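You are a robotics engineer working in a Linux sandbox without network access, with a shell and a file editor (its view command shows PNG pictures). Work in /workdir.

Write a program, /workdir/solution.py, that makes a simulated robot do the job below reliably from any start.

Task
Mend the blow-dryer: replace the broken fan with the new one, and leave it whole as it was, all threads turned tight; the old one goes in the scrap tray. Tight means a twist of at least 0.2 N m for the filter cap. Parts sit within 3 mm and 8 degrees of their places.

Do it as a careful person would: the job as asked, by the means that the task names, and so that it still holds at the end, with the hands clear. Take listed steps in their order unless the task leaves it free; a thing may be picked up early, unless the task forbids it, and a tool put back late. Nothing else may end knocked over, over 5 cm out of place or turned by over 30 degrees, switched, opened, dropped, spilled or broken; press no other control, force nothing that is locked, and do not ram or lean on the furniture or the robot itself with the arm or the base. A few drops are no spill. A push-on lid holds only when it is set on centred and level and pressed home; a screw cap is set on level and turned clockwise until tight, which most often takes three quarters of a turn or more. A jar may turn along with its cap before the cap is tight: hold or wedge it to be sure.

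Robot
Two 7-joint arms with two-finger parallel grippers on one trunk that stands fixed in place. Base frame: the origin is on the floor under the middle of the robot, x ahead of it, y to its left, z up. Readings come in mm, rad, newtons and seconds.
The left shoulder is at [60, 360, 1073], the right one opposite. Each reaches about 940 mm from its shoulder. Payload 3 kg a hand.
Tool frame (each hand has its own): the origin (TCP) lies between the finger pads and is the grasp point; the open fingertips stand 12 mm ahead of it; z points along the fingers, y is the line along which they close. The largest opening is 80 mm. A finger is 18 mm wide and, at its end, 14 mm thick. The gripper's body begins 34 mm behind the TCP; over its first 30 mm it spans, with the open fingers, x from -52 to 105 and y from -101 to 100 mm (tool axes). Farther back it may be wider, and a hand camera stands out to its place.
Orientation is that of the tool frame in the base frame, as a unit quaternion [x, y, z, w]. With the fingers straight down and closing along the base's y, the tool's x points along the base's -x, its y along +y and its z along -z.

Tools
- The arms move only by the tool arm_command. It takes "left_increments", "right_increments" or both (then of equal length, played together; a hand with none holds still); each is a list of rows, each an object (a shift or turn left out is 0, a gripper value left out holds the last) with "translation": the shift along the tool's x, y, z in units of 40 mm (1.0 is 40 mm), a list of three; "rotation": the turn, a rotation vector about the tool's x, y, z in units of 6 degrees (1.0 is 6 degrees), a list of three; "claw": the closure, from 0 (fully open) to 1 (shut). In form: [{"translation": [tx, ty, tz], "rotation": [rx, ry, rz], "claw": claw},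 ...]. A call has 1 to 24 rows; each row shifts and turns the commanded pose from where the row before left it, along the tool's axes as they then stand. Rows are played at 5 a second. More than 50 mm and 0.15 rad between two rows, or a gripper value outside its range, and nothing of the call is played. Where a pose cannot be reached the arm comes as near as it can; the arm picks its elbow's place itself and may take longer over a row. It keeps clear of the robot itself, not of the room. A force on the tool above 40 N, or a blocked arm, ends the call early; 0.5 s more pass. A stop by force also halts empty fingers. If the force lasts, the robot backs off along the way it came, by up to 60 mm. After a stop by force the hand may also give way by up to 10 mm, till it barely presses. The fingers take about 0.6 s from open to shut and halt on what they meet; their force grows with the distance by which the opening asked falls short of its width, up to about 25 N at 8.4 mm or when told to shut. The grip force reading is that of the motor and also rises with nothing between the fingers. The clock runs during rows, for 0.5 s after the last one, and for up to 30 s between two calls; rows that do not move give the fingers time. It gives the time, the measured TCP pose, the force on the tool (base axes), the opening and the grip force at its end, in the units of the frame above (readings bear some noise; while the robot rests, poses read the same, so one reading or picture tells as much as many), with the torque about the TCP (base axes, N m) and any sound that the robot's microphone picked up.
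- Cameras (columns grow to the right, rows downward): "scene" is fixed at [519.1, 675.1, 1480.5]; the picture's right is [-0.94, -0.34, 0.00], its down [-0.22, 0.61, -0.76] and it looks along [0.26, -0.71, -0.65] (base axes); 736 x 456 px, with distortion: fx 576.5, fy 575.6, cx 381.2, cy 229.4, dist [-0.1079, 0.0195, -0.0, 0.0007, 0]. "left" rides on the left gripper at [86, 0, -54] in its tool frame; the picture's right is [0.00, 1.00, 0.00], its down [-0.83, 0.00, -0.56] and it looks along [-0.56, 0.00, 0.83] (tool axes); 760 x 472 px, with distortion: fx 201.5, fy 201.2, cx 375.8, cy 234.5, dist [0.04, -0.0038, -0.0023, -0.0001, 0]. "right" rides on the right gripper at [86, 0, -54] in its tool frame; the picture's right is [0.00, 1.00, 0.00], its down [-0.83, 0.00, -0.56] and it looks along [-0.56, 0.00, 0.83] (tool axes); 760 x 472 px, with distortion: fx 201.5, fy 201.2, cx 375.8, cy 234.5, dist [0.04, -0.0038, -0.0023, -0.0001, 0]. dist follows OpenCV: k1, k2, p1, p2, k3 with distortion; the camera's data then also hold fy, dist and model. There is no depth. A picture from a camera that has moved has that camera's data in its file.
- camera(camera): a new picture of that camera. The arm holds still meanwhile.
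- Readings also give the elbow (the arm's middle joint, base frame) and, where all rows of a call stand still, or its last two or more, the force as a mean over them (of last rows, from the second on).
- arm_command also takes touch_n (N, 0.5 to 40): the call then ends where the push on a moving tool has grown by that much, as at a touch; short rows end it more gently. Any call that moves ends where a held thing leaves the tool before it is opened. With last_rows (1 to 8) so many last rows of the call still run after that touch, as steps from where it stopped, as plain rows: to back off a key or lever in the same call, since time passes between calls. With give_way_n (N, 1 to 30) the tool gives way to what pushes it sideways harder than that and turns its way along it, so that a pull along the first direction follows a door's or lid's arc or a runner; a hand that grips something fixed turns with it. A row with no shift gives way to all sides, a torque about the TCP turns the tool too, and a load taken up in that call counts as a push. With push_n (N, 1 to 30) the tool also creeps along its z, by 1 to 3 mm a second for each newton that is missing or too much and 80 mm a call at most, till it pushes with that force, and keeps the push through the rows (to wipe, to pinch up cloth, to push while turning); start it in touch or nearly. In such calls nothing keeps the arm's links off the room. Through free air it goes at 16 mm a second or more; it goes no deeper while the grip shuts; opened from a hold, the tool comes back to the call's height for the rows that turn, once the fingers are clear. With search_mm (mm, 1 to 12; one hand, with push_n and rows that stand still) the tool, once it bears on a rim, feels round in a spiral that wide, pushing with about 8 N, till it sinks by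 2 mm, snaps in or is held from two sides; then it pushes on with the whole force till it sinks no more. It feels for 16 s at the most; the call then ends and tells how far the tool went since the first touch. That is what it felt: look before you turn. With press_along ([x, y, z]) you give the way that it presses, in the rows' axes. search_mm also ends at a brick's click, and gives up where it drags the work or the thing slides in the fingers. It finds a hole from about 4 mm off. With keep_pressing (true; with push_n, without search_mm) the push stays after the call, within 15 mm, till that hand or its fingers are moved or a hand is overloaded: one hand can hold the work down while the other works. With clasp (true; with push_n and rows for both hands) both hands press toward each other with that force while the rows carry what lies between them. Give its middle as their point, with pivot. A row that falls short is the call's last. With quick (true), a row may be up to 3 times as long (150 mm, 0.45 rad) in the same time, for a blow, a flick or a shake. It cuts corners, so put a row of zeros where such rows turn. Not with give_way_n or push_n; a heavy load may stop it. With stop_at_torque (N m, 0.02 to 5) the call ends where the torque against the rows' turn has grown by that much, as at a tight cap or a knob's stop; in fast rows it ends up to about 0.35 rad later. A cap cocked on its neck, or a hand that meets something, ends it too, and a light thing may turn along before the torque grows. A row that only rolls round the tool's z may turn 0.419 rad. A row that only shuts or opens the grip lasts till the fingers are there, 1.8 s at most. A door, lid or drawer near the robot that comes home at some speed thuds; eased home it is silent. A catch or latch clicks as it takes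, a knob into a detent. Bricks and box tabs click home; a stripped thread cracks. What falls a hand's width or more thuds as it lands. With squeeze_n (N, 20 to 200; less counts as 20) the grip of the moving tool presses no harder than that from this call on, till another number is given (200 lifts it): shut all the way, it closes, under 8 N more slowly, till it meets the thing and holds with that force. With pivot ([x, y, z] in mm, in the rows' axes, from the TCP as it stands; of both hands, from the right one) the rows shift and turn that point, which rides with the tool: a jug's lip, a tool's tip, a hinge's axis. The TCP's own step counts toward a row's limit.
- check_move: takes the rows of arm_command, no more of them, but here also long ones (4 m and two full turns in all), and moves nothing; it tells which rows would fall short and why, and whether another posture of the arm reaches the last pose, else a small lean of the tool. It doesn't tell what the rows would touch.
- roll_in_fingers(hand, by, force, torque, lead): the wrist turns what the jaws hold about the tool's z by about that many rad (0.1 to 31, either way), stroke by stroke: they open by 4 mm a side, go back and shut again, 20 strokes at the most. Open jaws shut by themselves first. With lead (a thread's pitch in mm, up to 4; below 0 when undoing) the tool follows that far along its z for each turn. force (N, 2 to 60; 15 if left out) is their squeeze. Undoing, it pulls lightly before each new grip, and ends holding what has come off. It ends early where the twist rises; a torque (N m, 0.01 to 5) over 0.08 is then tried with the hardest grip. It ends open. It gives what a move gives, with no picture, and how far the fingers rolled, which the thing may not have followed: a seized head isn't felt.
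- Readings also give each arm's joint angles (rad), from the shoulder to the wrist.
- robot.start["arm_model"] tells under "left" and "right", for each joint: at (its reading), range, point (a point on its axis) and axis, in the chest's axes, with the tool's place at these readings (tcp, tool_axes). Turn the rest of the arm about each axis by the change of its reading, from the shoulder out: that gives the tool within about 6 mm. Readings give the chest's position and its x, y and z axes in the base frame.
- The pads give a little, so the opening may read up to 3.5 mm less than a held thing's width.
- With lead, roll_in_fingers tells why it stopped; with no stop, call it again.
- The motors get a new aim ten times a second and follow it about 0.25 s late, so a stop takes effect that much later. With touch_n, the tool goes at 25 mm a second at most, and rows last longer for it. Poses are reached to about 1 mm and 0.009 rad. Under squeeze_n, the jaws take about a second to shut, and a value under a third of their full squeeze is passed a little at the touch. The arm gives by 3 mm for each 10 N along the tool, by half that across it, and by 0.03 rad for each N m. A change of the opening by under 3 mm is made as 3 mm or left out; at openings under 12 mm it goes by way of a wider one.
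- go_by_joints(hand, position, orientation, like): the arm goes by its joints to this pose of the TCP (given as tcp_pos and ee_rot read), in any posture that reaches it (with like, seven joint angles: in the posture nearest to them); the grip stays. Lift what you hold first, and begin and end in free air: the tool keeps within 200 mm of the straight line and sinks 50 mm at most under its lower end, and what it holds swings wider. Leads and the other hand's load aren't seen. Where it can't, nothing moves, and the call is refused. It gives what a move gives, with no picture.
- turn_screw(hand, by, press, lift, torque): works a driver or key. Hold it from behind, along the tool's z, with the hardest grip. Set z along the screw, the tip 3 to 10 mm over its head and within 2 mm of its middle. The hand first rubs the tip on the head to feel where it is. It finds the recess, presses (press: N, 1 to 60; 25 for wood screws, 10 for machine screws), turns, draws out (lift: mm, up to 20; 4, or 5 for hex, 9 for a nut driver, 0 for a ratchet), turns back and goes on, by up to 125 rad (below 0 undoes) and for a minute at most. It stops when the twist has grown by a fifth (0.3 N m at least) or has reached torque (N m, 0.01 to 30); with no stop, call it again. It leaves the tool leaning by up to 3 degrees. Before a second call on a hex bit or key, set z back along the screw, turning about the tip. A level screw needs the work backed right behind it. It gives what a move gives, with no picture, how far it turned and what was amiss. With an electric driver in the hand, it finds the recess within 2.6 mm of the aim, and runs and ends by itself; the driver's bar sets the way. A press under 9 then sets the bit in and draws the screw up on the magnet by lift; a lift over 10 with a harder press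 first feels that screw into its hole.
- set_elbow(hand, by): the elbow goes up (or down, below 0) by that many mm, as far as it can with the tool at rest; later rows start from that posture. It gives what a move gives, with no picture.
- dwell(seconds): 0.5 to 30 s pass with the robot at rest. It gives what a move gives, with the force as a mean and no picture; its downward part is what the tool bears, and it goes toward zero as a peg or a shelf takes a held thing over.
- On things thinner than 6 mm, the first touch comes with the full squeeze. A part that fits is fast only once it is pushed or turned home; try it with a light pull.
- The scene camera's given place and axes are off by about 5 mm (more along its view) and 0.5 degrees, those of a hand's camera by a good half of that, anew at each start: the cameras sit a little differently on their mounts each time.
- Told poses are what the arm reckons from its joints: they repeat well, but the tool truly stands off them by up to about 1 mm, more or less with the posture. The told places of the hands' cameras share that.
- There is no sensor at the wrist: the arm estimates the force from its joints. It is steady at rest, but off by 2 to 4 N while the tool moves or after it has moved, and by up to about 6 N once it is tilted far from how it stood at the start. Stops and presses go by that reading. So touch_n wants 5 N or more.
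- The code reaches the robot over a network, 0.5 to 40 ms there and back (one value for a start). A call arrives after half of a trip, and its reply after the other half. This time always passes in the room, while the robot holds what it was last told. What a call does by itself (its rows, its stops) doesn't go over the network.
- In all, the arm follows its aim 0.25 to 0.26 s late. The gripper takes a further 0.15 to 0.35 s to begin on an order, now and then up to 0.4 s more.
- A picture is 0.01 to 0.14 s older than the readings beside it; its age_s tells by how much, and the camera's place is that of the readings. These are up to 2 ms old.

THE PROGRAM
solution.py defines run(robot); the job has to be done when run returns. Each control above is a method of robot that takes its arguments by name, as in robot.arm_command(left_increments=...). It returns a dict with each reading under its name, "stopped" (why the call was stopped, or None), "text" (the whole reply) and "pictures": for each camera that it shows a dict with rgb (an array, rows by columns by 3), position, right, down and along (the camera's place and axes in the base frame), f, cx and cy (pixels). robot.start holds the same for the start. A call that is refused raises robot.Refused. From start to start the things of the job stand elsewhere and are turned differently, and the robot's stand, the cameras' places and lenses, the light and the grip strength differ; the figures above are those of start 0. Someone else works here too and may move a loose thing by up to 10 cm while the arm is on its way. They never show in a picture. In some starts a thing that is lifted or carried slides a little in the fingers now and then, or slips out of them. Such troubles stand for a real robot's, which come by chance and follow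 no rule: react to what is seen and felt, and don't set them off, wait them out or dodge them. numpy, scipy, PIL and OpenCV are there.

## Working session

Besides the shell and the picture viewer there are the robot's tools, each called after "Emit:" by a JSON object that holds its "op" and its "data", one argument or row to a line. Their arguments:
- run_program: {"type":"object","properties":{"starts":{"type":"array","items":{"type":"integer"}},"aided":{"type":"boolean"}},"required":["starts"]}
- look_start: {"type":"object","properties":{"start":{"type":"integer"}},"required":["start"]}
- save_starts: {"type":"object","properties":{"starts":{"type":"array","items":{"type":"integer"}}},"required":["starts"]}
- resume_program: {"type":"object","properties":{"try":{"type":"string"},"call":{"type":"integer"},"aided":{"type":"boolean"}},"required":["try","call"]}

Start 0 reads:
time: 0.0
left_tcp_pos: [437.3, 301.0, 1052.4]
left_ee_rot: [0.001, 1.0, 0.0, 0.0]
left_wrist_force: [0.0, 0.0, 0.0]
left_torque: [0.0, 0.0, 0.0]
left_finger_gap: 80.0
left_gripper_force: 0.0
left_joint angles: [0.077, -0.492, 0.073, 2.615, 0.04, 1.019, 0.12]
left_elbow: [-17.1, 360.0, 1390.0]
right_tcp_pos: [519.6, -125.7, 1107.3]
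right_ee_rot: [0.001, 1.0, 0.0, 0.0]
right_wrist_force: [0.0, 0.0, 0.0]
right_torque: [0.0, 0.0, 0.0]
right_finger_gap: 80.0
right_gripper_force: 0.1
right_joint angles: [0.37, -0.12, 0.098, 2.114, 0.012, 1.147, 0.464]
right_elbow: [96.7, -337.1, 1397.0]
chest position: [0.1, -0.2, 1073.0]
chest axes: [[1.0, -0.0004, 0.0], [0.0004, 1.0, 0.0], [0.0, 0.0, 1.0]]
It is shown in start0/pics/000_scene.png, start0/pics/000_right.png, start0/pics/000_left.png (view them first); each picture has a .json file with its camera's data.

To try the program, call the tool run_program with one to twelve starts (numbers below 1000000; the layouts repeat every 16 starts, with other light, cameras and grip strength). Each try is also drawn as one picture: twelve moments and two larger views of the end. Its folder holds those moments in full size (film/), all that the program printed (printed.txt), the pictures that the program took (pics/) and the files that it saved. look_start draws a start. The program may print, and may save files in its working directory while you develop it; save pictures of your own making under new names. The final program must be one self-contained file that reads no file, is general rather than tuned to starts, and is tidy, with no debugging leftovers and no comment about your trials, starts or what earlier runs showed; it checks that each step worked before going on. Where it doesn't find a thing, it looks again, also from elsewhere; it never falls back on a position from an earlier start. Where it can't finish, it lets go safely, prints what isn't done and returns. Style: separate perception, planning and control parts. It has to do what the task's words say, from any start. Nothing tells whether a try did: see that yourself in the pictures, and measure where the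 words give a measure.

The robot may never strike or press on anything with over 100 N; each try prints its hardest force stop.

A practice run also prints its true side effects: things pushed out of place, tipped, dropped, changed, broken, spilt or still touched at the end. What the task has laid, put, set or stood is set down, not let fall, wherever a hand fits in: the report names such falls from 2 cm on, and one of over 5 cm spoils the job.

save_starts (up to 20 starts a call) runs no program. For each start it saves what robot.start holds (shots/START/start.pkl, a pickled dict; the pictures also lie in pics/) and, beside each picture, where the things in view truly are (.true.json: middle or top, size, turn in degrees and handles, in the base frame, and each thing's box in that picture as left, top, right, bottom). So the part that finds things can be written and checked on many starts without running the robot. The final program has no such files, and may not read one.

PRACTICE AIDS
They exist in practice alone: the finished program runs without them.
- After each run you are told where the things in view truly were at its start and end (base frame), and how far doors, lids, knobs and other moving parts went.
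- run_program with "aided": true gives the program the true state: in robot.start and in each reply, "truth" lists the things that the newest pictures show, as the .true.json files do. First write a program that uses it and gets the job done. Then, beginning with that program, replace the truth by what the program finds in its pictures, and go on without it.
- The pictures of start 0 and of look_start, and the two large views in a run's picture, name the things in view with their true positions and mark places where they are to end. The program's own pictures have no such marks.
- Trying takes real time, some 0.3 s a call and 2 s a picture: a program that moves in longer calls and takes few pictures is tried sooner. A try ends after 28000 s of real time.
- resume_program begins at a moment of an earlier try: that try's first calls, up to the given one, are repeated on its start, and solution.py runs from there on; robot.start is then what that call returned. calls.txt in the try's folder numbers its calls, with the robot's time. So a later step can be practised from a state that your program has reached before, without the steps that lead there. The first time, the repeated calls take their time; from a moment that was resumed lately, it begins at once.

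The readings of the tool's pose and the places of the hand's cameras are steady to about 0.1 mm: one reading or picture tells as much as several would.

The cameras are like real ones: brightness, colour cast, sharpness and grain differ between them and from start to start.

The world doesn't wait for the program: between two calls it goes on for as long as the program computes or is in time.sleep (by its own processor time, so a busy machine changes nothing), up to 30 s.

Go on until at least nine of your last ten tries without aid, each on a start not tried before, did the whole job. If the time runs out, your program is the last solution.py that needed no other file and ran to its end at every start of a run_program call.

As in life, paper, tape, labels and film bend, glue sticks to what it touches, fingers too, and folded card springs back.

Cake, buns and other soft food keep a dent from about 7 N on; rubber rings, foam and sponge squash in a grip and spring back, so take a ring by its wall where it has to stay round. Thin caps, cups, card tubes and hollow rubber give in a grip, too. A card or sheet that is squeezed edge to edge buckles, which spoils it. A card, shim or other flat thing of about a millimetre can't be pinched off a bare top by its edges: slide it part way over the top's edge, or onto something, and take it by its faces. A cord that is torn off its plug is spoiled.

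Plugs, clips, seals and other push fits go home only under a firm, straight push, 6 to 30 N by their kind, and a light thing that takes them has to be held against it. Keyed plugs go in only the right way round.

```bash
cd /workdir; ls -laR . | head -50; cat start0/pics/*.json; nproc; free -g; python3 -c "import numpy, scipy, cv2, PIL; print(numpy.__version__, scipy.__version__, cv2.__version__, PIL.__version__)"
```

```text
.:
total 16
drwxr-xr-x  4 agent agent 4096 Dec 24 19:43 .
drwxr-xr-x 22 root  root  4096 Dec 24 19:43 ..
drwxr-xr-x  2 agent agent 4096 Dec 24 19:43 pics
drwxr-xr-x  3 agent agent 4096 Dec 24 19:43 start0

./pics:
total 8
drwxr-xr-x 2 agent agent 4096 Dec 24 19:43 .
drwxr-xr-x 4 agent agent 4096 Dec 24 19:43 ..

./start0:
total 12
drwxr-xr-x 3 agent agent 4096 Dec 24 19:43 .
drwxr-xr-x 4 agent agent 4096 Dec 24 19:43 ..
drwxr-xr-x 2 agent agent 4096 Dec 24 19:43 pics

./start0/pics:
total 1464
drwxr-xr-x 2 agent agent   4096 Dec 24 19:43 .
drwxr-xr-x 3 agent agent   4096 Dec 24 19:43 ..
-rw-r--r-- 1 agent agent    271 Jan  1  1970 000_left.json
-rw-r--r-- 1 agent agent 413103 Jan  1  1970 000_left.png
-rw-r--r-- 1 agent agent    273 Jan  1  1970 000_right.json
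-rw-r--r-- 1 agent agent 545246 Jan  1  1970 000_right.png
-rw-r--r-- 1 agent agent    272 Jan  1  1970 000_scene.json
-rw-r--r-- 1 agent agent 515641 Jan  1  1970 000_scene.png
{"position": [350.0, 301.4, 1106.2], "right": [0.0023, 1.0, 0.0017], "down": [0.8263, -0.0029, 0.5633], "along": [0.5633, 0.0001, -0.8263], "f": 201.5, "cx": 375.8, "cy": 234.5, "fy": 201.2, "dist": [0.04, -0.0038, -0.0023, -0.0001, 0], "model": "radial", "age_s": 0.029}{"position": [433.1, -124.6, 1161.3], "right": [0.0023, 1.0, 0.0012], "down": [0.8263, -0.0026, 0.5633], "along": [0.5633, -0.0003, -0.8263], "f": 201.5, "cx": 375.8, "cy": 234.5, "fy": 201.2, "dist": [0.04, -0.0038, -0.0023, -0.0001, 0], "model": "radial", "age_s": 0.045}{"position": [519.1, 675.1, 1480.5], "right": [-0.939, -0.3439, 0.0], "down": [-0.2233, 0.6095, -0.7607], "along": [0.2616, -0.7143, -0.6491], "f": 576.5, "cx": 381.2, "cy": 229.4, "fy": 575.6, "dist": [-0.1079, 0.0195, -0.0, 0.0007, 0], "model": "radial", "age_s": 0.104}2
               total        used        free      shared  buff/cache   available
Mem:               3           0           3           0           0           3
Swap:              0           0           0
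2.3.5 1.16.1 4.12.0 12.3.0
```

View /workdir/start0/pics/000_scene.png

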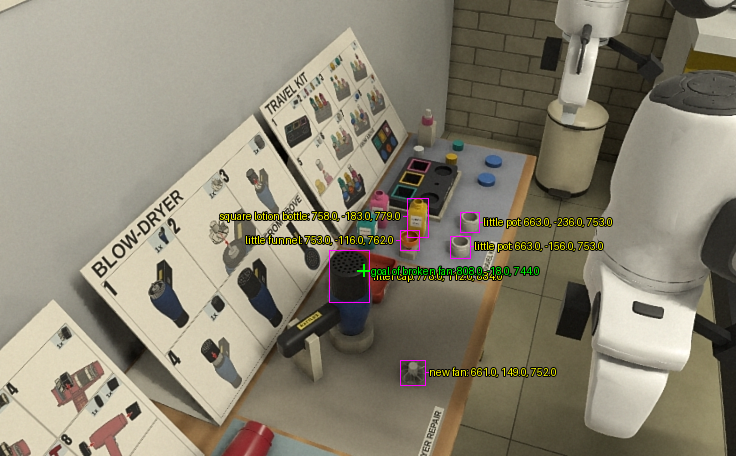

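View /workdir/start0/pics/000_right.png

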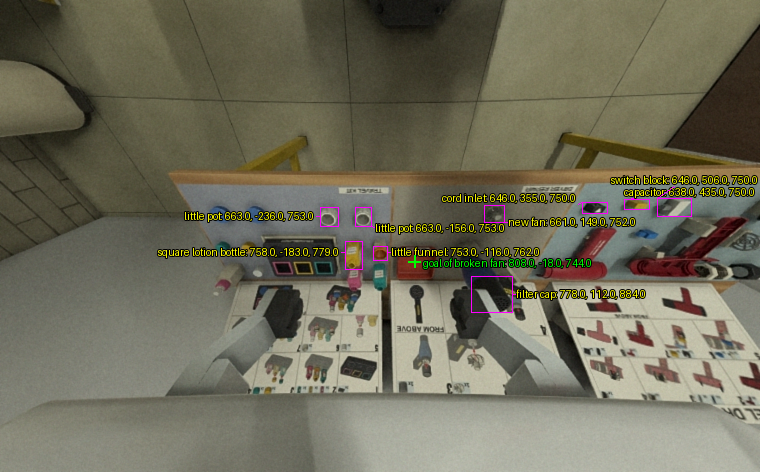

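View /workdir/start0/pics/000_left.png

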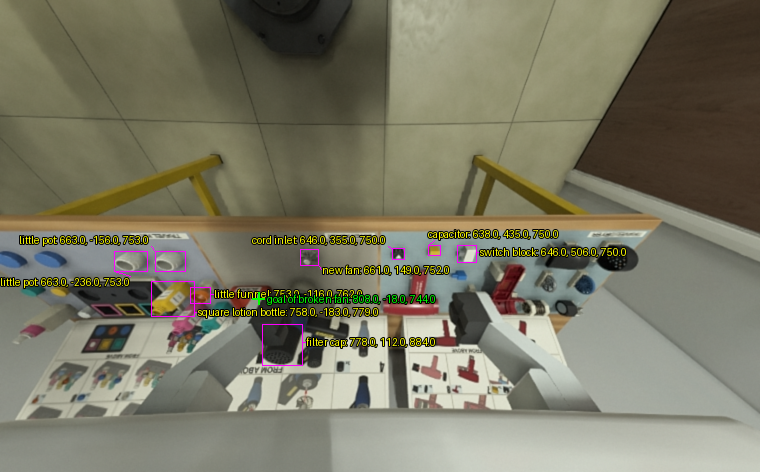

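Emit:
{"op": "save_starts", "data": {
  "starts": [0,1,2,3,4,5,6,7,8,9,10,11,12,13,14,15]
}}

```text
shots/0: start.pkl, pics/000_scene.true.json, pics/000_right.true.json, pics/000_left.true.json
shots/1: start.pkl, pics/000_scene.true.json, pics/000_right.true.json, pics/000_left.true.json
shots/2: start.pkl, pics/000_scene.true.json, pics/000_right.true.json, pics/000_left.true.json
shots/3: start.pkl, pics/000_scene.true.json, pics/000_right.true.json, pics/000_left.true.json
shots/4: start.pkl, pics/000_scene.true.json, pics/000_right.true.json, pics/000_left.true.json
shots/5: start.pkl, pics/000_scene.true.json, pics/000_right.true.json, pics/000_left.true.json
shots/6: start.pkl, pics/000_scene.true.json, pics/000_right.true.json, pics/000_left.true.json
shots/7: start.pkl, pics/000_scene.true.json, pics/000_right.true.json, pics/000_left.true.json
shots/8: start.pkl, pics/000_scene.true.json, pics/000_right.true.json, pics/000_left.true.json
shots/9: start.pkl, pics/000_scene.true.json, pics/000_right.true.json, pics/000_left.true.json
shots/10: start.pkl, pics/000_scene.true.json, pics/000_right.true.json, pics/000_left.true.json
shots/11: start.pkl, pics/000_scene.true.json, pics/000_right.true.json, pics/000_left.true.json
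shots/12: start.pkl, pics/000_scene.true.json, pics/000_right.true.json, pics/000_left.true.json
shots/13: start.pkl, pics/000_scene.true.json, pics/000_right.true.json, pics/000_left.true.json
shots/14: start.pkl, pics/000_scene.true.json, pics/000_right.true.json, pics/000_left.true.json
shots/15: start.pkl, pics/000_scene.true.json, pics/000_right.true.json, pics/000_left.true.json
```

Emit:
{"op": "look_start", "data": {
  "start": 1
}}

```text
time: 0.0
left_tcp_pos: [564.2, 218.1, 1121.7]
left_ee_rot: [-0.001, 1.0, 0.0, 0.0]
left_wrist_force: [0.0, 0.0, 0.0]
left_torque: [0.0, 0.0, 0.0]
left_finger_gap: 79.9
left_gripper_force: 0.0
left_joint angles: [0.183, -0.105, 0.087, 2.058, 0.01, 1.189, 0.269]
left_elbow: [107.0, 343.9, 1395.9]
right_tcp_pos: [503.1, -178.2, 1057.2]
right_ee_rot: [0.0, 1.0, 0.0, 0.0]
right_wrist_force: [0.0, 0.0, 0.0]
right_torque: [0.0, 0.0, 0.0]
right_finger_gap: 79.9
right_gripper_force: 0.1
right_joint angles: [0.293, -0.188, 0.093, 2.32, 0.021, 1.011, 0.374]
right_elbow: [77.9, -347.0, 1398.8]
chest position: [-0.0, 0.0, 1072.9]
chest axes: [[1.0, 0.0, 0.0], [0.0, 1.0, 0.0], [0.0, 0.0, 1.0]]
pictures: runs/002_start1/pics/000_scene.png, runs/002_start1/pics/000_right.png, runs/002_start1/pics/000_left.png
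```

```bash
cd /workdir; ls -R shots/0; for f in shots/0/pics/*.true.json; do echo $f; cat $f; echo; done; python3 -c "
import pickle
s=pickle.load(open('shots/0/start.pkl','rb'))
for k,v in s.items():
    if k=='pictures':
        for c,p in v.items(): print(c,{a:(b if a!='rgb' else b.shape) for a,b in p.items()})
    else: print(k,repr(v))
"
```

```text
shots/0:
pics
start.pkl

shots/0/pics:
000_left.json
000_left.png
000_left.true.json
000_right.json
000_right.png
000_right.true.json
000_scene.json
000_scene.png
000_scene.true.json
shots/0/pics/000_left.true.json
{"time_s": 0.0, "things": [{"name": "new fan", "centre": [661.0, 149.0, 752.0], "size": [39.0, 39.0, 24.0], "yaw": -91.0, "tilt": 0, "foot_top_z": [740.0, 764.0], "box": [300, 249, 318, 265]}, {"name": "filter cap", "centre": [778.0, 112.0, 884.0], "size": [59.0, 59.0, 52.0], "yaw": -25.0, "tilt": 0, "foot_top_z": [858.0, 910.0], "box": [262, 324, 302, 365]}, {"name": "scrap tray", "top": [808.0, -18.0, 744.0], "size": [94.0, 94.0], "yaw": -90.0}, {"name": "cord inlet", "centre": [646.0, 355.0, 750.0], "size": [24.0, 16.0, 21.0], "yaw": -90.0, "tilt": 0, "foot_top_z": [740.0, 761.0], "box": [392, 248, 404, 259]}, {"name": "little pot", "centre": [663.0, -156.0, 753.0], "size": [38.0, 38.0, 27.0], "yaw": -90.0, "tilt": 0, "foot_top_z": [740.0, 767.0], "box": [155, 251, 185, 271]}, {"name": "capacitor", "centre": [638.0, 435.0, 750.0], "size": [22.0, 12.0, 21.0], "yaw": -90.0, "tilt": 0, "foot_top_z": [740.0, 761.0], "box": [428, 245, 440, 255]}, {"name": "little pot", "centre": [663.0, -236.0, 753.0], "size": [38.0, 38.0, 27.0], "yaw": -90.0, "tilt": 0, "foot_top_z": [740.0, 767.0], "box": [114, 251, 147, 271]}, {"name": "little funnel", "centre": [753.0, -116.0, 762.0], "size": [35.0, 35.0, 44.0], "yaw": -90.0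, "tilt": 0, "foot_top_z": [740.0, 784.0], "box": [190, 287, 210, 303]}, {"name": "square lotion bottle", "centre": [758.0, -183.0, 779.0], "size": [34.0, 34.0, 78.0], "yaw": -82.0, "tilt": 0, "foot_top_z": [740.0, 818.0], "box": [151, 281, 194, 316]}, {"name": "switch block", "centre": [646.0, 506.0, 750.0], "size": [32.0, 34.0, 21.0], "yaw": -90.0, "tilt": 0, "foot_top_z": [740.0, 761.0], "box": [457, 245, 476, 262]}]}
shots/0/pics/000_right.true.json
{"time_s": 0.0, "things": [{"name": "new fan", "centre": [661.0, 149.0, 752.0], "size": [39.0, 39.0, 24.0], "yaw": -91.0, "tilt": 0, "foot_top_z": [740.0, 764.0], "box": [484, 205, 504, 222]}, {"name": "filter cap", "centre": [778.0, 112.0, 884.0], "size": [59.0, 59.0, 52.0], "yaw": -25.0, "tilt": 0, "foot_top_z": [858.0, 910.0], "box": [471, 276, 512, 312]}, {"name": "scrap tray", "top": [808.0, -18.0, 744.0], "size": [94.0, 94.0], "yaw": -90.0}, {"name": "cord inlet", "centre": [646.0, 355.0, 750.0], "size": [24.0, 16.0, 21.0], "yaw": -90.0, "tilt": 0, "foot_top_z": [740.0, 761.0], "box": [582, 202, 607, 213]}, {"name": "little pot", "centre": [663.0, -156.0, 753.0], "size": [38.0, 38.0, 27.0], "yaw": -90.0, "tilt": 0, "foot_top_z": [740.0, 767.0], "box": [355, 207, 371, 226]}, {"name": "capacitor", "centre": [638.0, 435.0, 750.0], "size": [22.0, 12.0, 21.0], "yaw": -90.0, "tilt": 0, "foot_top_z": [740.0, 761.0], "box": [624, 199, 649, 209]}, {"name": "little pot", "centre": [663.0, -236.0, 753.0], "size": [38.0, 38.0, 27.0], "yaw": -90.0, "tilt": 0, "foot_top_z": [740.0, 767.0], "box": [320, 207, 338, 226]}, {"name": "little funnel", "centre": [753.0, -116.0, 762.0], "size": [35.0, 35.0, 44.0], "yaw": -90.0, "tilt": 0, "foot_top_z": [740.0, 784.0], "box": [373, 246, 387, 260]}, {"name": "square lotion bottle", "centre":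 [758.0, -183.0, 779.0], "size": [34.0, 34.0, 78.0], "yaw": -82.0, "tilt": 0, "foot_top_z": [740.0, 818.0], "box": [345, 241, 362, 269]}, {"name": "switch block", "centre": [646.0, 506.0, 750.0], "size": [32.0, 34.0, 21.0], "yaw": -90.0, "tilt": 0, "foot_top_z": [740.0, 761.0], "box": [657, 198, 691, 216]}]}
shots/0/pics/000_scene.true.json
{"time_s": 0.0, "things": [{"name": "new fan", "centre": [661.0, 149.0, 752.0], "size": [39.0, 39.0, 24.0], "yaw": -91.0, "tilt": 0, "foot_top_z": [740.0, 764.0], "box": [400, 360, 425, 385]}, {"name": "filter cap", "centre": [778.0, 112.0, 884.0], "size": [59.0, 59.0, 52.0], "yaw": -25.0, "tilt": 0, "foot_top_z": [858.0, 910.0], "box": [329, 250, 369, 302]}, {"name": "scrap tray", "top": [808.0, -18.0, 744.0], "size": [94.0, 94.0], "yaw": -90.0}, {"name": "cord inlet", "centre": [646.0, 355.0, 750.0], "size": [24.0, 16.0, 21.0], "yaw": -90.0, "tilt": 0, "foot_top_z": [740.0, 761.0]}, {"name": "little pot", "centre": [663.0, -156.0, 753.0], "size": [38.0, 38.0, 27.0], "yaw": -90.0, "tilt": 0, "foot_top_z": [740.0, 767.0], "box": [450, 236, 470, 258]}, {"name": "capacitor", "centre": [638.0, 435.0, 750.0], "size": [22.0, 12.0, 21.0], "yaw": -90.0, "tilt": 0, "foot_top_z": [740.0, 761.0]}, {"name": "little pot", "centre": [663.0, -236.0, 753.0], "size": [38.0, 38.0, 27.0], "yaw": -90.0, "tilt": 0, "foot_top_z": [740.0, 767.0], "box": [460, 212, 479, 232]}, {"name": "little funnel", "centre": [753.0, -116.0, 762.0], "size": [35.0, 35.0, 44.0], "yaw": -90.0, "tilt": 0, "foot_top_z": [740.0, 784.0], "box": [400, 230, 419, 250]}, {"name": "square lotion bottle", "centre": [758.0, -183.0, 779.0], "size": [34.0, 34.0, 78.0], "yaw": -82.0, "tilt": 0, "foot_top_z": [740.0, 818.0], "box": [407, 198, 428, 237]}, {"name": "switch block", "centre":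 [646.0, 506.0, 750.0], "size": [32.0, 34.0, 21.0], "yaw": -90.0, "tilt": 0, "foot_top_z": [740.0, 761.0]}]}
stopped None
text 'time: 0.0\nleft_tcp_pos: [437.3, 301.0, 1052.4]\nleft_ee_rot: [0.001, 1.0, 0.0, 0.0]\nleft_wrist_force: [0.0, 0.0, 0.0]\nleft_torque: [0.0, 0.0, 0.0]\nleft_finger_gap: 80.0\nleft_gripper_force: 0.0\nleft_joint angles: [0.077, -0.492, 0.073, 2.615, 0.04, 1.019, 0.12]\nleft_elbow: [-17.1, 360.0, 1390.0]\nright_tcp_pos: [519.6, -125.7, 1107.3]\nright_ee_rot: [0.001, 1.0, 0.0, 0.0]\nright_wrist_force: [0.0, 0.0, 0.0]\nright_torque: [0.0, 0.0, 0.0]\nright_finger_gap: 80.0\nright_gripper_force: 0.1\nright_joint angles: [0.37, -0.12, 0.098, 2.114, 0.012, 1.147, 0.464]\nright_elbow: [96.7, -337.1, 1397.0]\nchest position: [0.1, -0.2, 1073.0]\nchest axes: [[1.0, -0.0004, 0.0], [0.0004, 1.0, 0.0], [0.0, 0.0, 1.0]]'
time 0.0
left_tcp_pos [437.3, 301.0, 1052.4]
left_ee_rot [0.001, 1.0, 0.0, 0.0]
left_wrist_force [0.0, 0.0, 0.0]
left_torque [0.0, 0.0, 0.0]
left_finger_gap 80.0
left_gripper_force 0.0
left_joint angles [0.077, -0.492, 0.073, 2.615, 0.04, 1.019, 0.12]
left_elbow [-17.1, 360.0, 1390.0]
right_tcp_pos [519.6, -125.7, 1107.3]
right_ee_rot [0.001, 1.0, 0.0, 0.0]
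right_wrist_force [0.0, 0.0, 0.0]
right_torque [0.0, 0.0, 0.0]
right_finger_gap 80.0
right_gripper_force 0.1
right_joint angles [0.37, -0.12, 0.098, 2.114, 0.012, 1.147, 0.464]
right_elbow [96.7, -337.1, 1397.0]
chest position [0.1, -0.2, 1073.0]
chest axes [[1.0, -0.0004, 0.0], [0.0004, 1.0, 0.0], [0.0, 0.0, 1.0]]
scene {'position': array([ 519.1,  675.1, 1480.5]), 'right': array([-0.939 , -0.3439,  0.    ]), 'down': array([-0.2233,  0.6095, -0.7607]), 'along': array([ 0.2616, -0.7143, -0.6491]), 'f': 576.5, 'cx': 381.2, 'cy': 229.4, 'fy': 575.6, 'dist': array([-0.1079,  0.0195, -0.    ,  0.0007,  0.    ]), 'model': 'radial', 'age_s': 0.104, 'rgb': (456, 736, 3)}
right {'position': array([ 433.1, -124.6, 1161.3]), 'right': array([0.0023, 1.    , 0.0012]), 'down': array([ 0.8263, -0.0026,  0.5633]), 'along': array([ 5.633e-01, -3.000e-04, -8.263e-01]), 'f': 201.5, 'cx': 375.8, 'cy': 234.5, 'fy': 201.2, 'dist': array([ 0.04  , -0.0038, -0.0023, -0.0001,  0.    ]), 'model': 'radial', 'age_s': 0.045, 'rgb': (472, 760, 3)}
left {'position': array([ 350. ,  301.4, 1106.2]), 'right': array([0.0023, 1.    , 0.0017]), 'down': array([ 0.8263, -0.0029,  0.5633]), 'along': array([ 5.633e-01,  1.000e-04, -8.263e-01]), 'f': 201.5, 'cx': 375.8, 'cy': 234.5, 'fy': 201.2, 'dist': array([ 0.04  , -0.0038, -0.0023, -0.0001,  0.    ]), 'model': 'radial', 'age_s': 0.029, 'rgb': (472, 760, 3)}
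arm_model {'left': {'at': [0.07732, -0.49288, 0.074, 2.61433, 0.04067, 1.01962, 0.11956], 'range': [[-2.86234, 2.86234], [-1.72788, 1.72788], [-2.86234, 2.86234], [0.10472, 3.03687], [-2.86234, 2.86234], [-0.57596, 3.12414], [-3.64774, 2.07694]], 'point': [[60.0, 360.0, 0.0], [60.0, 360.0, 0.0], [-89.1, 371.6, 278.4], [-17.3, 359.9, 317.3], [349.9, 311.8, 186.3], [349.9, 311.8, 186.3], [437.2, 301.2, 79.3]], 'axis': [[0.0, 0.0, -1.0], [0.0773, 0.997, 0.0], [0.4717, -0.0366, -0.881], [0.1421, 0.9892, 0.035], [-0.8455, 0.1029, 0.524], [0.121, 0.9927, 0.0004], [0.0002, -0.0004, 1.0]], 'slides': [False, False, False, False, False, False, False], 'tcp': [437.2, 301.2, -20.7], 'tool_axes': [[-1.0, 0.0017, 0.0002], [0.0017, 1.0, 0.0004], [-0.0002, 0.0004, -1.0]]}, 'right': {'at': [0.37001, -0.1206, 0.09826, 2.11377, 0.01292, 1.14755, 0.46373], 'range': [[-2.86234, 2.86234], [-1.72788, 1.72788], [-2.86234, 2.86234], [0.10472, 3.03687], [-2.86234, 2.86234], [-0.57596, 3.12414], [-3.64774, 2.07694]], 'point': [[60.0, -360.0, 0.0], [60.0, -360.0, 0.0], [24.6, -373.7, 313.7], [97.6, -336.7, 323.6], [440.9, -164.5, 241.2], [440.9, -164.5, 241.2], [519.7, -125.2, 134.3]], 'axis': [[0.0, 0.0, 1.0], [-0.3616, 0.9323, 0.0], [-0.1121, -0.0435, 0.9927], [-0.4507, 0.8926, -0.0118], [0.8162, 0.4067, -0.4104], [-0.446, 0.895, 0.0], [0.0003, 0.0002, -1.0]], 'slides': [False, False, False, False, False, False, False], 'tcp': [519.7, -125.2, 34.3], 'tool_axes': [[-1.0, 0.0015, -0.0003], [0.0015, 1.0, 0.0002], [0.0003, 0.0002, -1.0]]}}
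```

View /workdir/runs/002_start1/pics/000_scene.png

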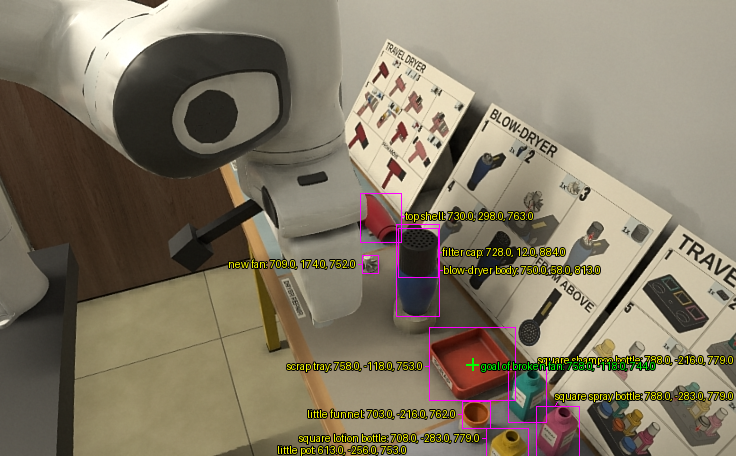

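```bash
cd /workdir; mkdir -p dev; cat > dev/overview.py <<'E'
import pickle, json, numpy as np, cv2
ims=[]
for s in range(16):
    st=pickle.load(open(f'shots/{s}/start.pkl','rb'))
    t={}
    for c in ('scene','left','right'):
        for th in json.load(open(f'shots/{s}/pics/000_{c}.true.json'))['things']:
            t[th['name']]=th
    print(s,'L',st['left_tcp_pos'],'R',st['right_tcp_pos'],'cam',st['pictures']['scene']['position'], st['chest position'], st['pictures']['left']['rgb'].shape, st['pictures']['left']['f'],st['pictures']['scene']['rgb'].shape)
    for n in t:
        if any(k in n for k in('fan','filter','scrap','blow','stand','holder')):
            th=t[n]; print('    ',n,th.get('centre',th.get('top')),th['size'],th['yaw'],th.get('foot_top_z'))
    im=cv2.resize(st['pictures']['scene']['rgb'],(736,456)); cv2.putText(im,str(s),(10,30),0,1,(255,0,0),2)
    ims.append(im)
for k in range(4):
    m=np.vstack([np.hstack(ims[4*k:4*k+2]),np.hstack(ims[4*k+2:4*k+4])])
    cv2.imwrite(f'dev/ov{k}.png',m[:,:,::-1])
E
python3 dev/overview.py
```

```text
0 L [437.3, 301.0, 1052.4] R [519.6, -125.7, 1107.3] cam [ 519.1  675.1 1480.5] [0.1, -0.2, 1073.0] (472, 760, 3) 201.5 (456, 736, 3)
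     new fan [661.0, 149.0, 752.0] [39.0, 39.0, 24.0] -91.0 [740.0, 764.0]
     filter cap [778.0, 112.0, 884.0] [59.0, 59.0, 52.0] -25.0 [858.0, 910.0]
     scrap tray [808.0, -18.0, 744.0] [94.0, 94.0] -90.0 None
1 L [564.2, 218.1, 1121.7] R [503.1, -178.2, 1057.2] cam [ 414.9 -552.7 1378.3] [-0.0, 0.0, 1072.9] (472, 760, 3) 201.5 (456, 736, 3)
     new fan [709.0, 174.0, 752.0] [39.0, 39.0, 24.0] -117.0 [740.0, 764.0]
     filter cap [728.0, 12.0, 884.0] [59.0, 59.0, 52.0] -25.0 [858.0, 910.0]
     scrap tray [758.0, -118.0, 753.0] [100.0, 100.0, 26.0] -90.0 [740.0, 766.0]
     blow-dryer body [750.0, 58.0, 813.0] [68.0, 170.0, 146.0] -25.0 [740.0, 886.0]
2 L [534.1, 282.8, 1135.1] R [570.8, -119.4, 1136.2] cam [ 471.9  666.9 1384.5] [0.2, 0.3, 1073.1] (472, 760, 3) 201.5 (456, 736, 3)
     new fan [791.0, 228.0, 752.0] [39.0, 39.0, 24.0] -83.0 [740.0, 764.0]
     filter cap [728.0, 62.0, 884.0] [59.0, 59.0, 52.0] -25.0 [858.0, 910.0]
     scrap tray [758.0, -68.0, 753.0] [100.0, 100.0, 26.0] -90.0 [740.0, 766.0]
     blow-dryer body [750.0, 108.0, 813.0] [68.0, 170.0, 146.0] -25.0 [740.0, 886.0]
3 L [642.0, 222.7, 1062.3] R [626.9, -268.9, 1058.0] cam [ 340.3  -46.  1684.6] [-0.1, -0.1, 1073.1] (472, 760, 3) 201.5 (456, 736, 3)
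     new fan [680.0, 128.0, 752.0] [39.0, 39.0, 24.0] -111.0 [740.0, 764.0]
     filter cap [778.0, 12.0, 884.0] [59.0, 59.0, 52.0] -25.0 [858.0, 910.0]
     scrap tray [808.0, -118.0, 744.0] [94.0, 94.0] -90.0 None
     blow-dryer body [800.0, 58.0, 813.0] [68.0, 170.0, 146.0] -25.0 [740.0, 886.0]
4 L [631.2, 249.8, 1074.8] R [464.2, -232.7, 1144.3] cam [ 431.    36.9 1741.1] [0.0, -0.1, 1073.1] (472, 760, 3) 201.5 (456, 736, 3)
     new fan [594.0, 69.0, 752.0] [39.0, 39.0, 24.0] -91.0 [740.0, 764.0]
     filter cap [728.0, -38.0, 884.0] [59.0, 59.0, 52.0] -25.0 [858.0, 910.0]
     scrap tray [758.0, -168.0, 744.0] [94.0, 94.0] -90.0 None
     blow-dryer body [750.0, 8.0, 813.0] [68.0, 170.0, 146.0] -25.0 [740.0, 886.0]
5 L [607.3, 236.3, 1059.5] R [528.3, -225.3, 1118.5] cam [ 202.7  565.2 1348.3] [-0.1, 0.1, 1073.3] (472, 760, 3) 201.5 (456, 736, 3)
     new fan [646.0, 103.0, 752.0] [39.0, 39.0, 24.0] -80.0 [740.0, 764.0]
     filter cap [778.0, 62.0, 884.0] [59.0, 59.0, 52.0] -25.0 [858.0, 910.0]
     scrap tray [808.0, -68.0, 744.0] [94.0, 94.0] -90.0 None
     blow-dryer body [800.0, 108.0, 813.0] [68.0, 170.0, 146.0] -25.0 [740.0, 886.0]
6 L [508.0, 193.7, 1067.1] R [637.4, -221.3, 1075.5] cam [ 152.3 -563.6 1366.4] [-0.0, 0.1, 1072.9] (472, 760, 3) 201.5 (456, 736, 3)
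     new fan [574.0, 135.0, 752.0] [39.0, 39.0, 24.0] -119.0 [740.0, 764.0]
     filter cap [728.0, 12.0, 884.0] [59.0, 59.0, 52.0] -25.0 [858.0, 910.0]
     scrap tray [758.0, -118.0, 753.0] [100.0, 100.0, 26.0] -90.0 [740.0, 766.0]
     blow-dryer body [750.0, 58.0, 813.0] [68.0, 170.0, 146.0] -25.0 [740.0, 886.0]
7 L [485.8, 222.0, 1104.1] R [596.2, -270.5, 1090.5] cam [ 433.8  409.1 1567.2] [-0.0, -0.0, 1072.9] (472, 760, 3) 201.5 (456, 736, 3)
     new fan [739.0, 185.0, 752.0] [39.0, 39.0, 24.0] -92.0 [740.0, 764.0]
     filter cap [728.0, 12.0, 884.0] [59.0, 59.0, 52.0] -25.0 [858.0, 910.0]
     scrap tray [758.0, -118.0, 753.0] [100.0, 100.0, 26.0] -90.0 [740.0, 766.0]
8 L [579.2, 229.2, 1102.7] R [489.4, -213.8, 1076.9] cam [ 257.1 -829.8 1655.9] [0.0, -0.1, 1073.2] (472, 760, 3) 201.5 (456, 736, 3)
     new fan [618.0, 129.0, 752.0] [39.0, 39.0, 24.0] -77.0 [740.0, 764.0]
     filter cap [728.0, 12.0, 884.0] [59.0, 59.0, 52.0] -25.0 [858.0, 910.0]
     scrap tray [758.0, -118.0, 753.0] [100.0, 100.0, 26.0] -90.0 [740.0, 766.0]
     blow-dryer body [750.0, 58.0, 813.0] [68.0, 170.0, 146.0] -25.0 [740.0, 886.0]
9 L [476.0, 205.9, 1084.3] R [616.9, -264.7, 1117.3] cam [ 307.9  546.4 1887.5] [0.1, 0.0, 1073.2] (472, 760, 3) 201.5 (456, 736, 3)
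     new fan [645.0, 60.0, 752.0] [39.0, 39.0, 24.0] -91.0 [740.0, 764.0]
     filter cap [728.0, 12.0, 884.0] [59.0, 59.0, 52.0] -25.0 [858.0, 910.0]
     scrap tray [758.0, -118.0, 753.0] [100.0, 100.0, 26.0] -90.0 [740.0, 766.0]
     blow-dryer body [750.0, 58.0, 813.0] [68.0, 170.0, 146.0] -25.0 [740.0, 886.0]
10 L [643.4, 253.2, 1051.7] R [467.9, -253.9, 1119.8] cam [ 431.  -654.5 1375.1] [0.1, -0.2, 1073.0] (472, 760, 3) 201.5 (456, 736, 3)
     new fan [687.0, -9.0, 752.0] [39.0, 39.0, 24.0] -83.0 [740.0, 764.0]
     filter cap [778.0, -88.0, 884.0] [59.0, 59.0, 52.0] -25.0 [858.0, 910.0]
     scrap tray [808.0, -218.0, 744.0] [94.0, 94.0] -90.0 None
     blow-dryer body [800.0, -42.0, 813.0] [68.0, 170.0, 146.0] -25.0 [740.0, 886.0]
11 L [534.3, 374.4, 1125.3] R [591.1, -110.8, 1114.2] cam [ 383.5   12.  1731.5] [-0.0, 0.0, 1073.0] (472, 760, 3) 201.5 (456, 736, 3)
     new fan [670.0, 233.0, 752.0] [39.0, 39.0, 24.0] -92.0 [740.0, 764.0]
     filter cap [728.0, 62.0, 884.0] [59.0, 59.0, 52.0] -25.0 [858.0, 910.0]
     scrap tray [614.0, 75.0, 753.0] [100.0, 100.0, 26.0] -7.0 [740.0, 766.0]
     blow-dryer body [750.0, 108.0, 813.0] [68.0, 170.0, 146.0] -25.0 [740.0, 886.0]
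12 L [641.9, 256.2, 1157.9] R [589.7, -221.6, 1087.6] cam [ 232.9  572.4 1387.5] [0.1, 0.0, 1073.2] (472, 760, 3) 201.5 (456, 736, 3)
     new fan [631.0, 63.0, 752.0] [39.0, 39.0, 24.0] -57.0 [740.0, 764.0]
     filter cap [778.0, 62.0, 884.0] [59.0, 59.0, 52.0] -25.0 [858.0, 910.0]
     scrap tray [808.0, -68.0, 753.0] [100.0, 100.0, 26.0] -90.0 [740.0, 766.0]
     blow-dryer body [800.0, 108.0, 813.0] [68.0, 170.0, 146.0] -25.0 [740.0, 886.0]
13 L [493.9, 329.6, 1158.2] R [568.8, -110.9, 1057.7] cam [  44.3 1005.4 2046.3] [0.1, -0.1, 1072.9] (472, 760, 3) 201.5 (456, 736, 3)
     new fan [708.0, 249.0, 752.0] [39.0, 39.0, 24.0] -74.0 [740.0, 764.0]
     filter cap [778.0, 112.0, 884.0] [59.0, 59.0, 52.0] -25.0 [858.0, 910.0]
     scrap tray [808.0, -18.0, 753.0] [100.0, 100.0, 26.0] -90.0 [740.0, 766.0]
     blow-dryer body [800.0, 158.0, 813.0] [68.0, 170.0, 146.0] -25.0 [740.0, 886.0]
14 L [503.2, 268.9, 1067.0] R [489.2, -195.7, 1095.3] cam [ 266.2  744.4 1726.8] [0.1, 0.0, 1073.1] (472, 760, 3) 201.5 (456, 736, 3)
     new fan [689.0, 123.0, 752.0] [39.0, 39.0, 24.0] -81.0 [740.0, 764.0]
     filter cap [778.0, 12.0, 884.0] [59.0, 59.0, 52.0] -25.0 [858.0, 910.0]
     scrap tray [808.0, -118.0, 744.0] [94.0, 94.0] -90.0 None
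     blow-dryer body [800.0, 58.0, 813.0] [68.0, 170.0, 146.0] -25.0 [740.0, 886.0]
15 L [598.2, 332.6, 1103.0] R [672.2, -187.2, 1156.4] cam [ 249.  -871.9 1542.9] [0.0, -0.0, 1073.0] (472, 760, 3) 201.5 (456, 736, 3)
     new fan [574.0, 157.0, 752.0] [39.0, 39.0, 24.0] -127.0 [740.0, 764.0]
     filter cap [728.0, 112.0, 884.0] [59.0, 59.0, 52.0] -25.0 [858.0, 910.0]
     scrap tray [758.0, -18.0, 744.0] [94.0, 94.0] -90.0 None
     blow-dryer body [750.0, 158.0, 813.0] [68.0, 170.0, 146.0] -25.0 [740.0, 886.0]
```

View /workdir/dev/ov0.png

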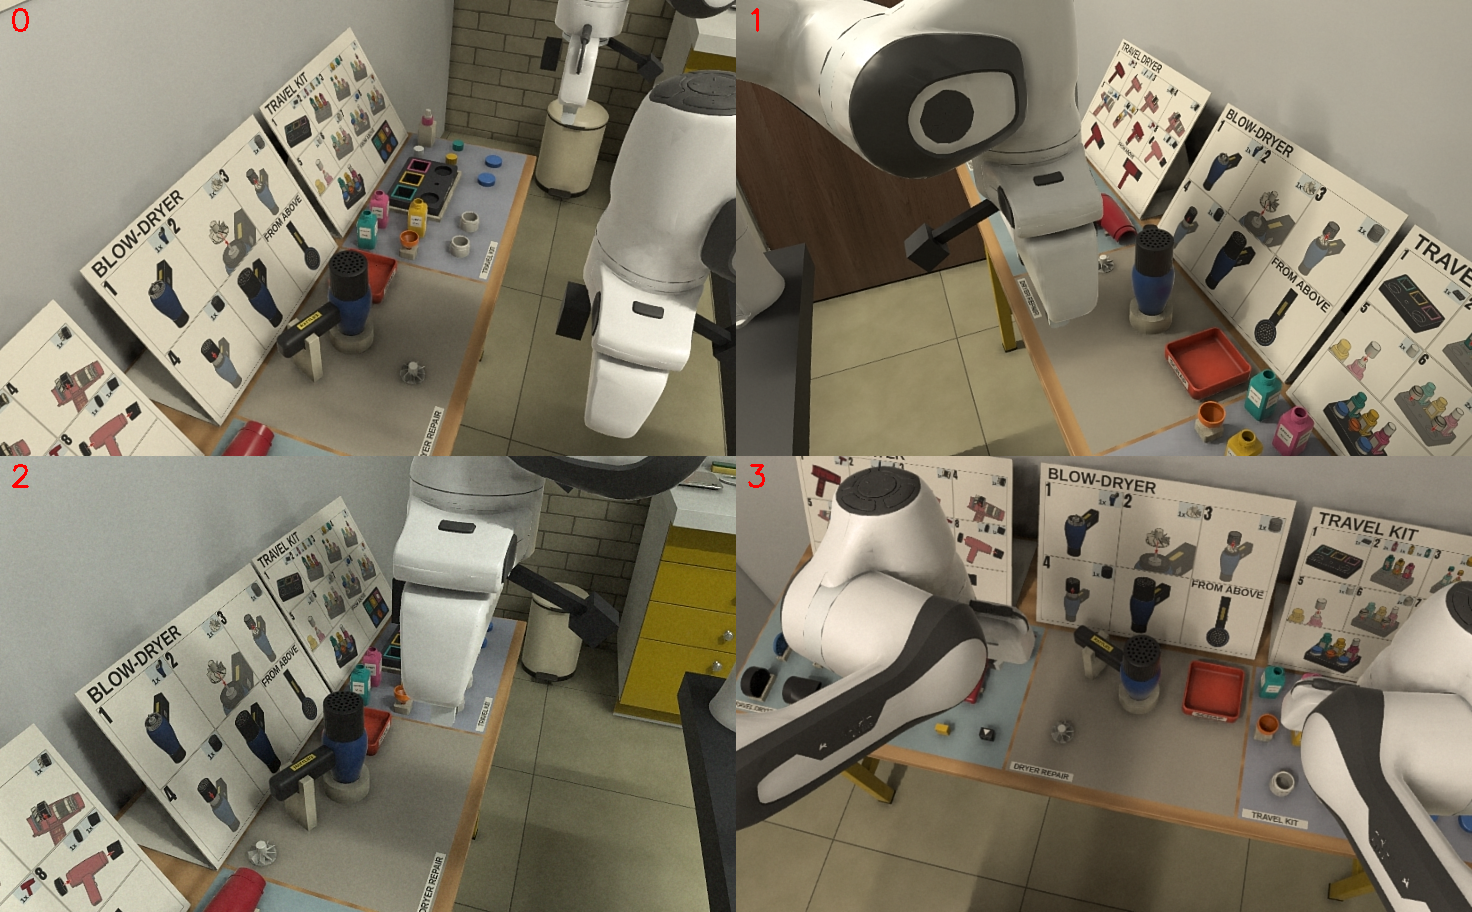

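View /workdir/dev/ov2.png

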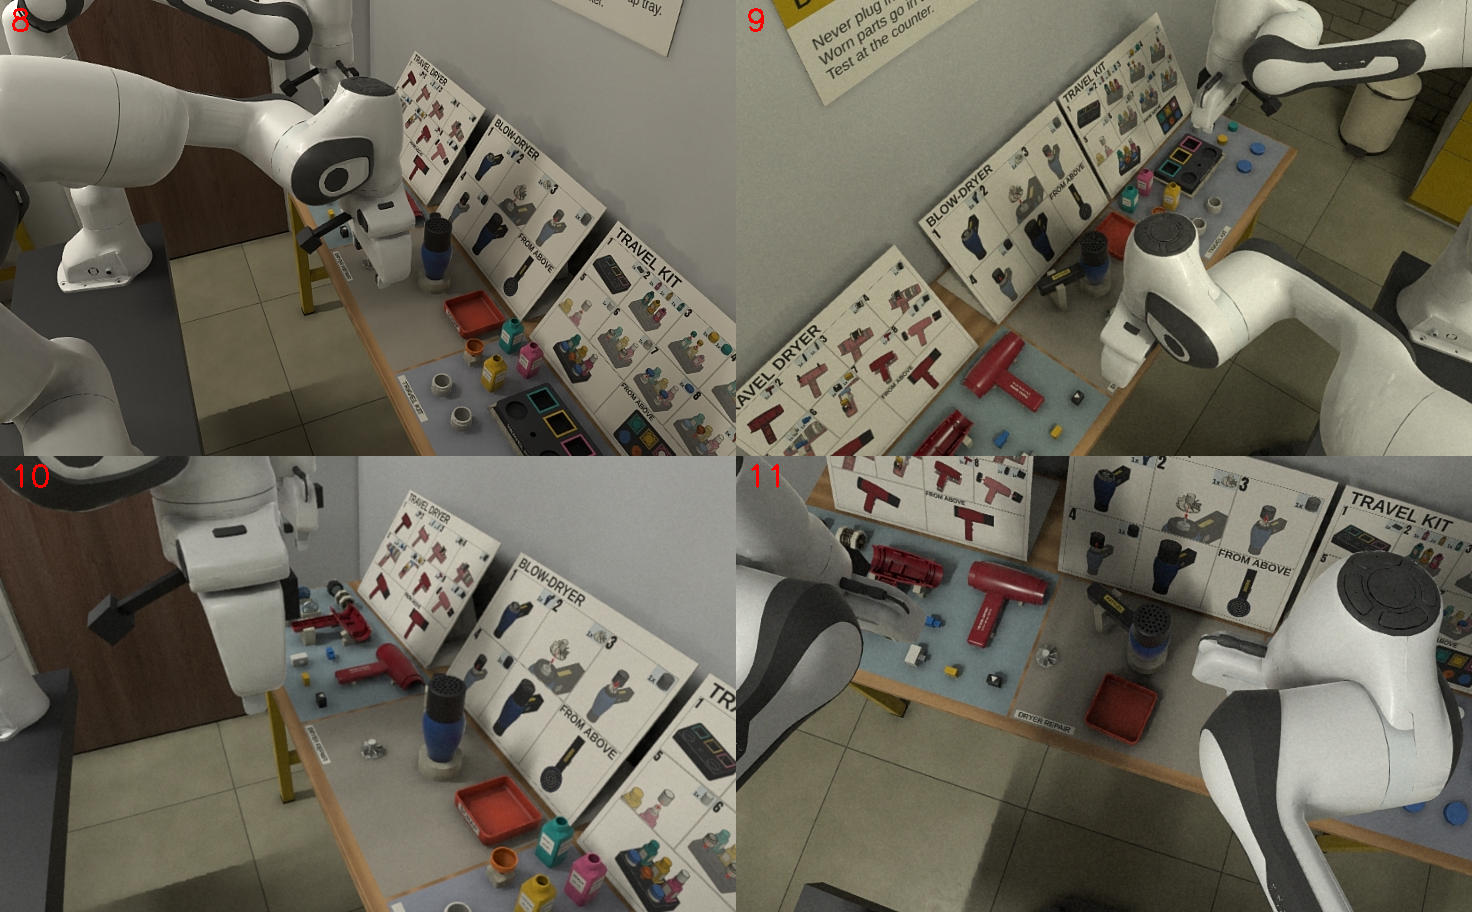

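```bash
cd /workdir; cat > dev/lib.py <<'E'
import numpy as np, cv2, pickle
from scipy.spatial.transform import Rotation as Rot

def down(yaw_deg=0.0, lean_deg=0.0):
    """fingers down; yaw about base z; lean>0 tips the fingers away from the camera side (camera looks more level)"""
    R0=np.diag([-1.,1.,-1.])
    return Rot.from_euler('z',yaw_deg,degrees=True).as_matrix()@R0@Rot.from_euler('y',-lean_deg,degrees=True).as_matrix()

class Arm:
    def __init__(s,robot,side):
        s.r=robot; s.side=side; s.last=robot.start
    def note(s,rep):
        s.last=rep; return rep
    @property
    def p(s): return np.array(s.last[s.side+'_tcp_pos'],float)
    @property
    def R(s): return Rot.from_quat(s.last[s.side+'_ee_rot']).as_matrix()
    @property
    def F(s): return np.array(s.last[s.side+'_wrist_force'],float)
    @property
    def T(s): return np.array(s.last[s.side+'_torque'],float)
    @property
    def gap(s): return s.last[s.side+'_finger_gap']
    def rows(s,p,R,step=40,astep=0.13,claw=None):
        p0,R0=s.p,s.R
        rv=Rot.from_matrix(R0.T@R).as_rotvec()
        n=max(1,int(np.ceil(max(np.linalg.norm(p-p0)/step,np.linalg.norm(rv)/astep))))
        out=[];Rc=R0
        for i in range(n):
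            row={'translation':(Rc.T@(p-p0)/n/40).tolist(),'rotation':(rv/n/np.radians(6)).tolist()}
            if claw is not None: row['claw']=claw
            out.append(row); Rc=Rc@Rot.from_rotvec(rv/n).as_matrix()
        return out
    def cmd(s,rows,**kw):
        return s.note(s.r.arm_command(**{s.side+'_increments':rows},**kw))
    def go(s,p,R=None,step=40,astep=0.13,claw=None,**kw):
        R=s.R if R is None else R
        rows=s.rows(np.array(p,float),R,step,astep,claw)
        for i in range(0,len(rows),24):
            rep=s.cmd(rows[i:i+24],**kw)
            if rep['stopped']: break
        return rep
    def show(s,tag=''):
        k=s.side
        e=Rot.from_matrix(s.R@np.diag([-1.,1,-1])).as_euler('zyx',degrees=True).round(1)
        print(tag,'t',s.last['time'],'p',s.p,'e',e,'F',s.F,'T',s.T,'gap',s.gap,'gf',s.last[k+'_gripper_force'],'q7',s.last[k+'_joint angles'][6],'stop',s.last['stopped'])
    def snap(s,name,cam=None):
        rep=s.r.camera(camera=cam or s.side)
        pic=rep['pictures'][cam or s.side]
        pickle.dump(dict(pic=pic,p=s.p,R=s.R,truth=rep.get('truth')),open(name+'.pkl','wb'))
        return rep
E
cat > dev/x1.py <<'E'
def run(robot):
    L=Arm(robot,'left')
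    print([k for k in robot.start])
    T={t['name']:t for t in robot.start['truth']}
    cap=np.array(T['filter cap']['centre']); fan=np.array(T['new fan']['centre'])
    rep=L.go([cap[0]-20,cap[1]-20,1020],down(0,15)); L.show()
    print([k for k in rep]); print(rep['text']); print(rep['pictures'].keys())
    rep=L.snap('board'); print(rep['text']); print([k for k in rep])
    L.go([cap[0]+30,cap[1]-20,1000],down(0,25)); L.show(); L.snap('board2')
    L.go([cap[0],cap[1],980],down(0,0)); L.show(); L.snap('cap1')
    L.go([cap[0],cap[1],930],down(0,0)); L.show(); L.snap('cap2')
    L.go([cap[0],cap[1],980],down(0,0)); L.show()
    L.go([fan[0],fan[1],980],down(0,0)); L.show()
    L.go([fan[0]-20,fan[1],850],down(0,0)); L.show(); L.snap('fan1')
    L.go([fan[0],fan[1],790],down(0,0)); L.show(); L.snap('fan2')
    L.go([fan[0],fan[1],1000],down(0,0)); L.show()
E
cat dev/lib.py dev/x1.py > solution.py
```

```text
(no output)
```

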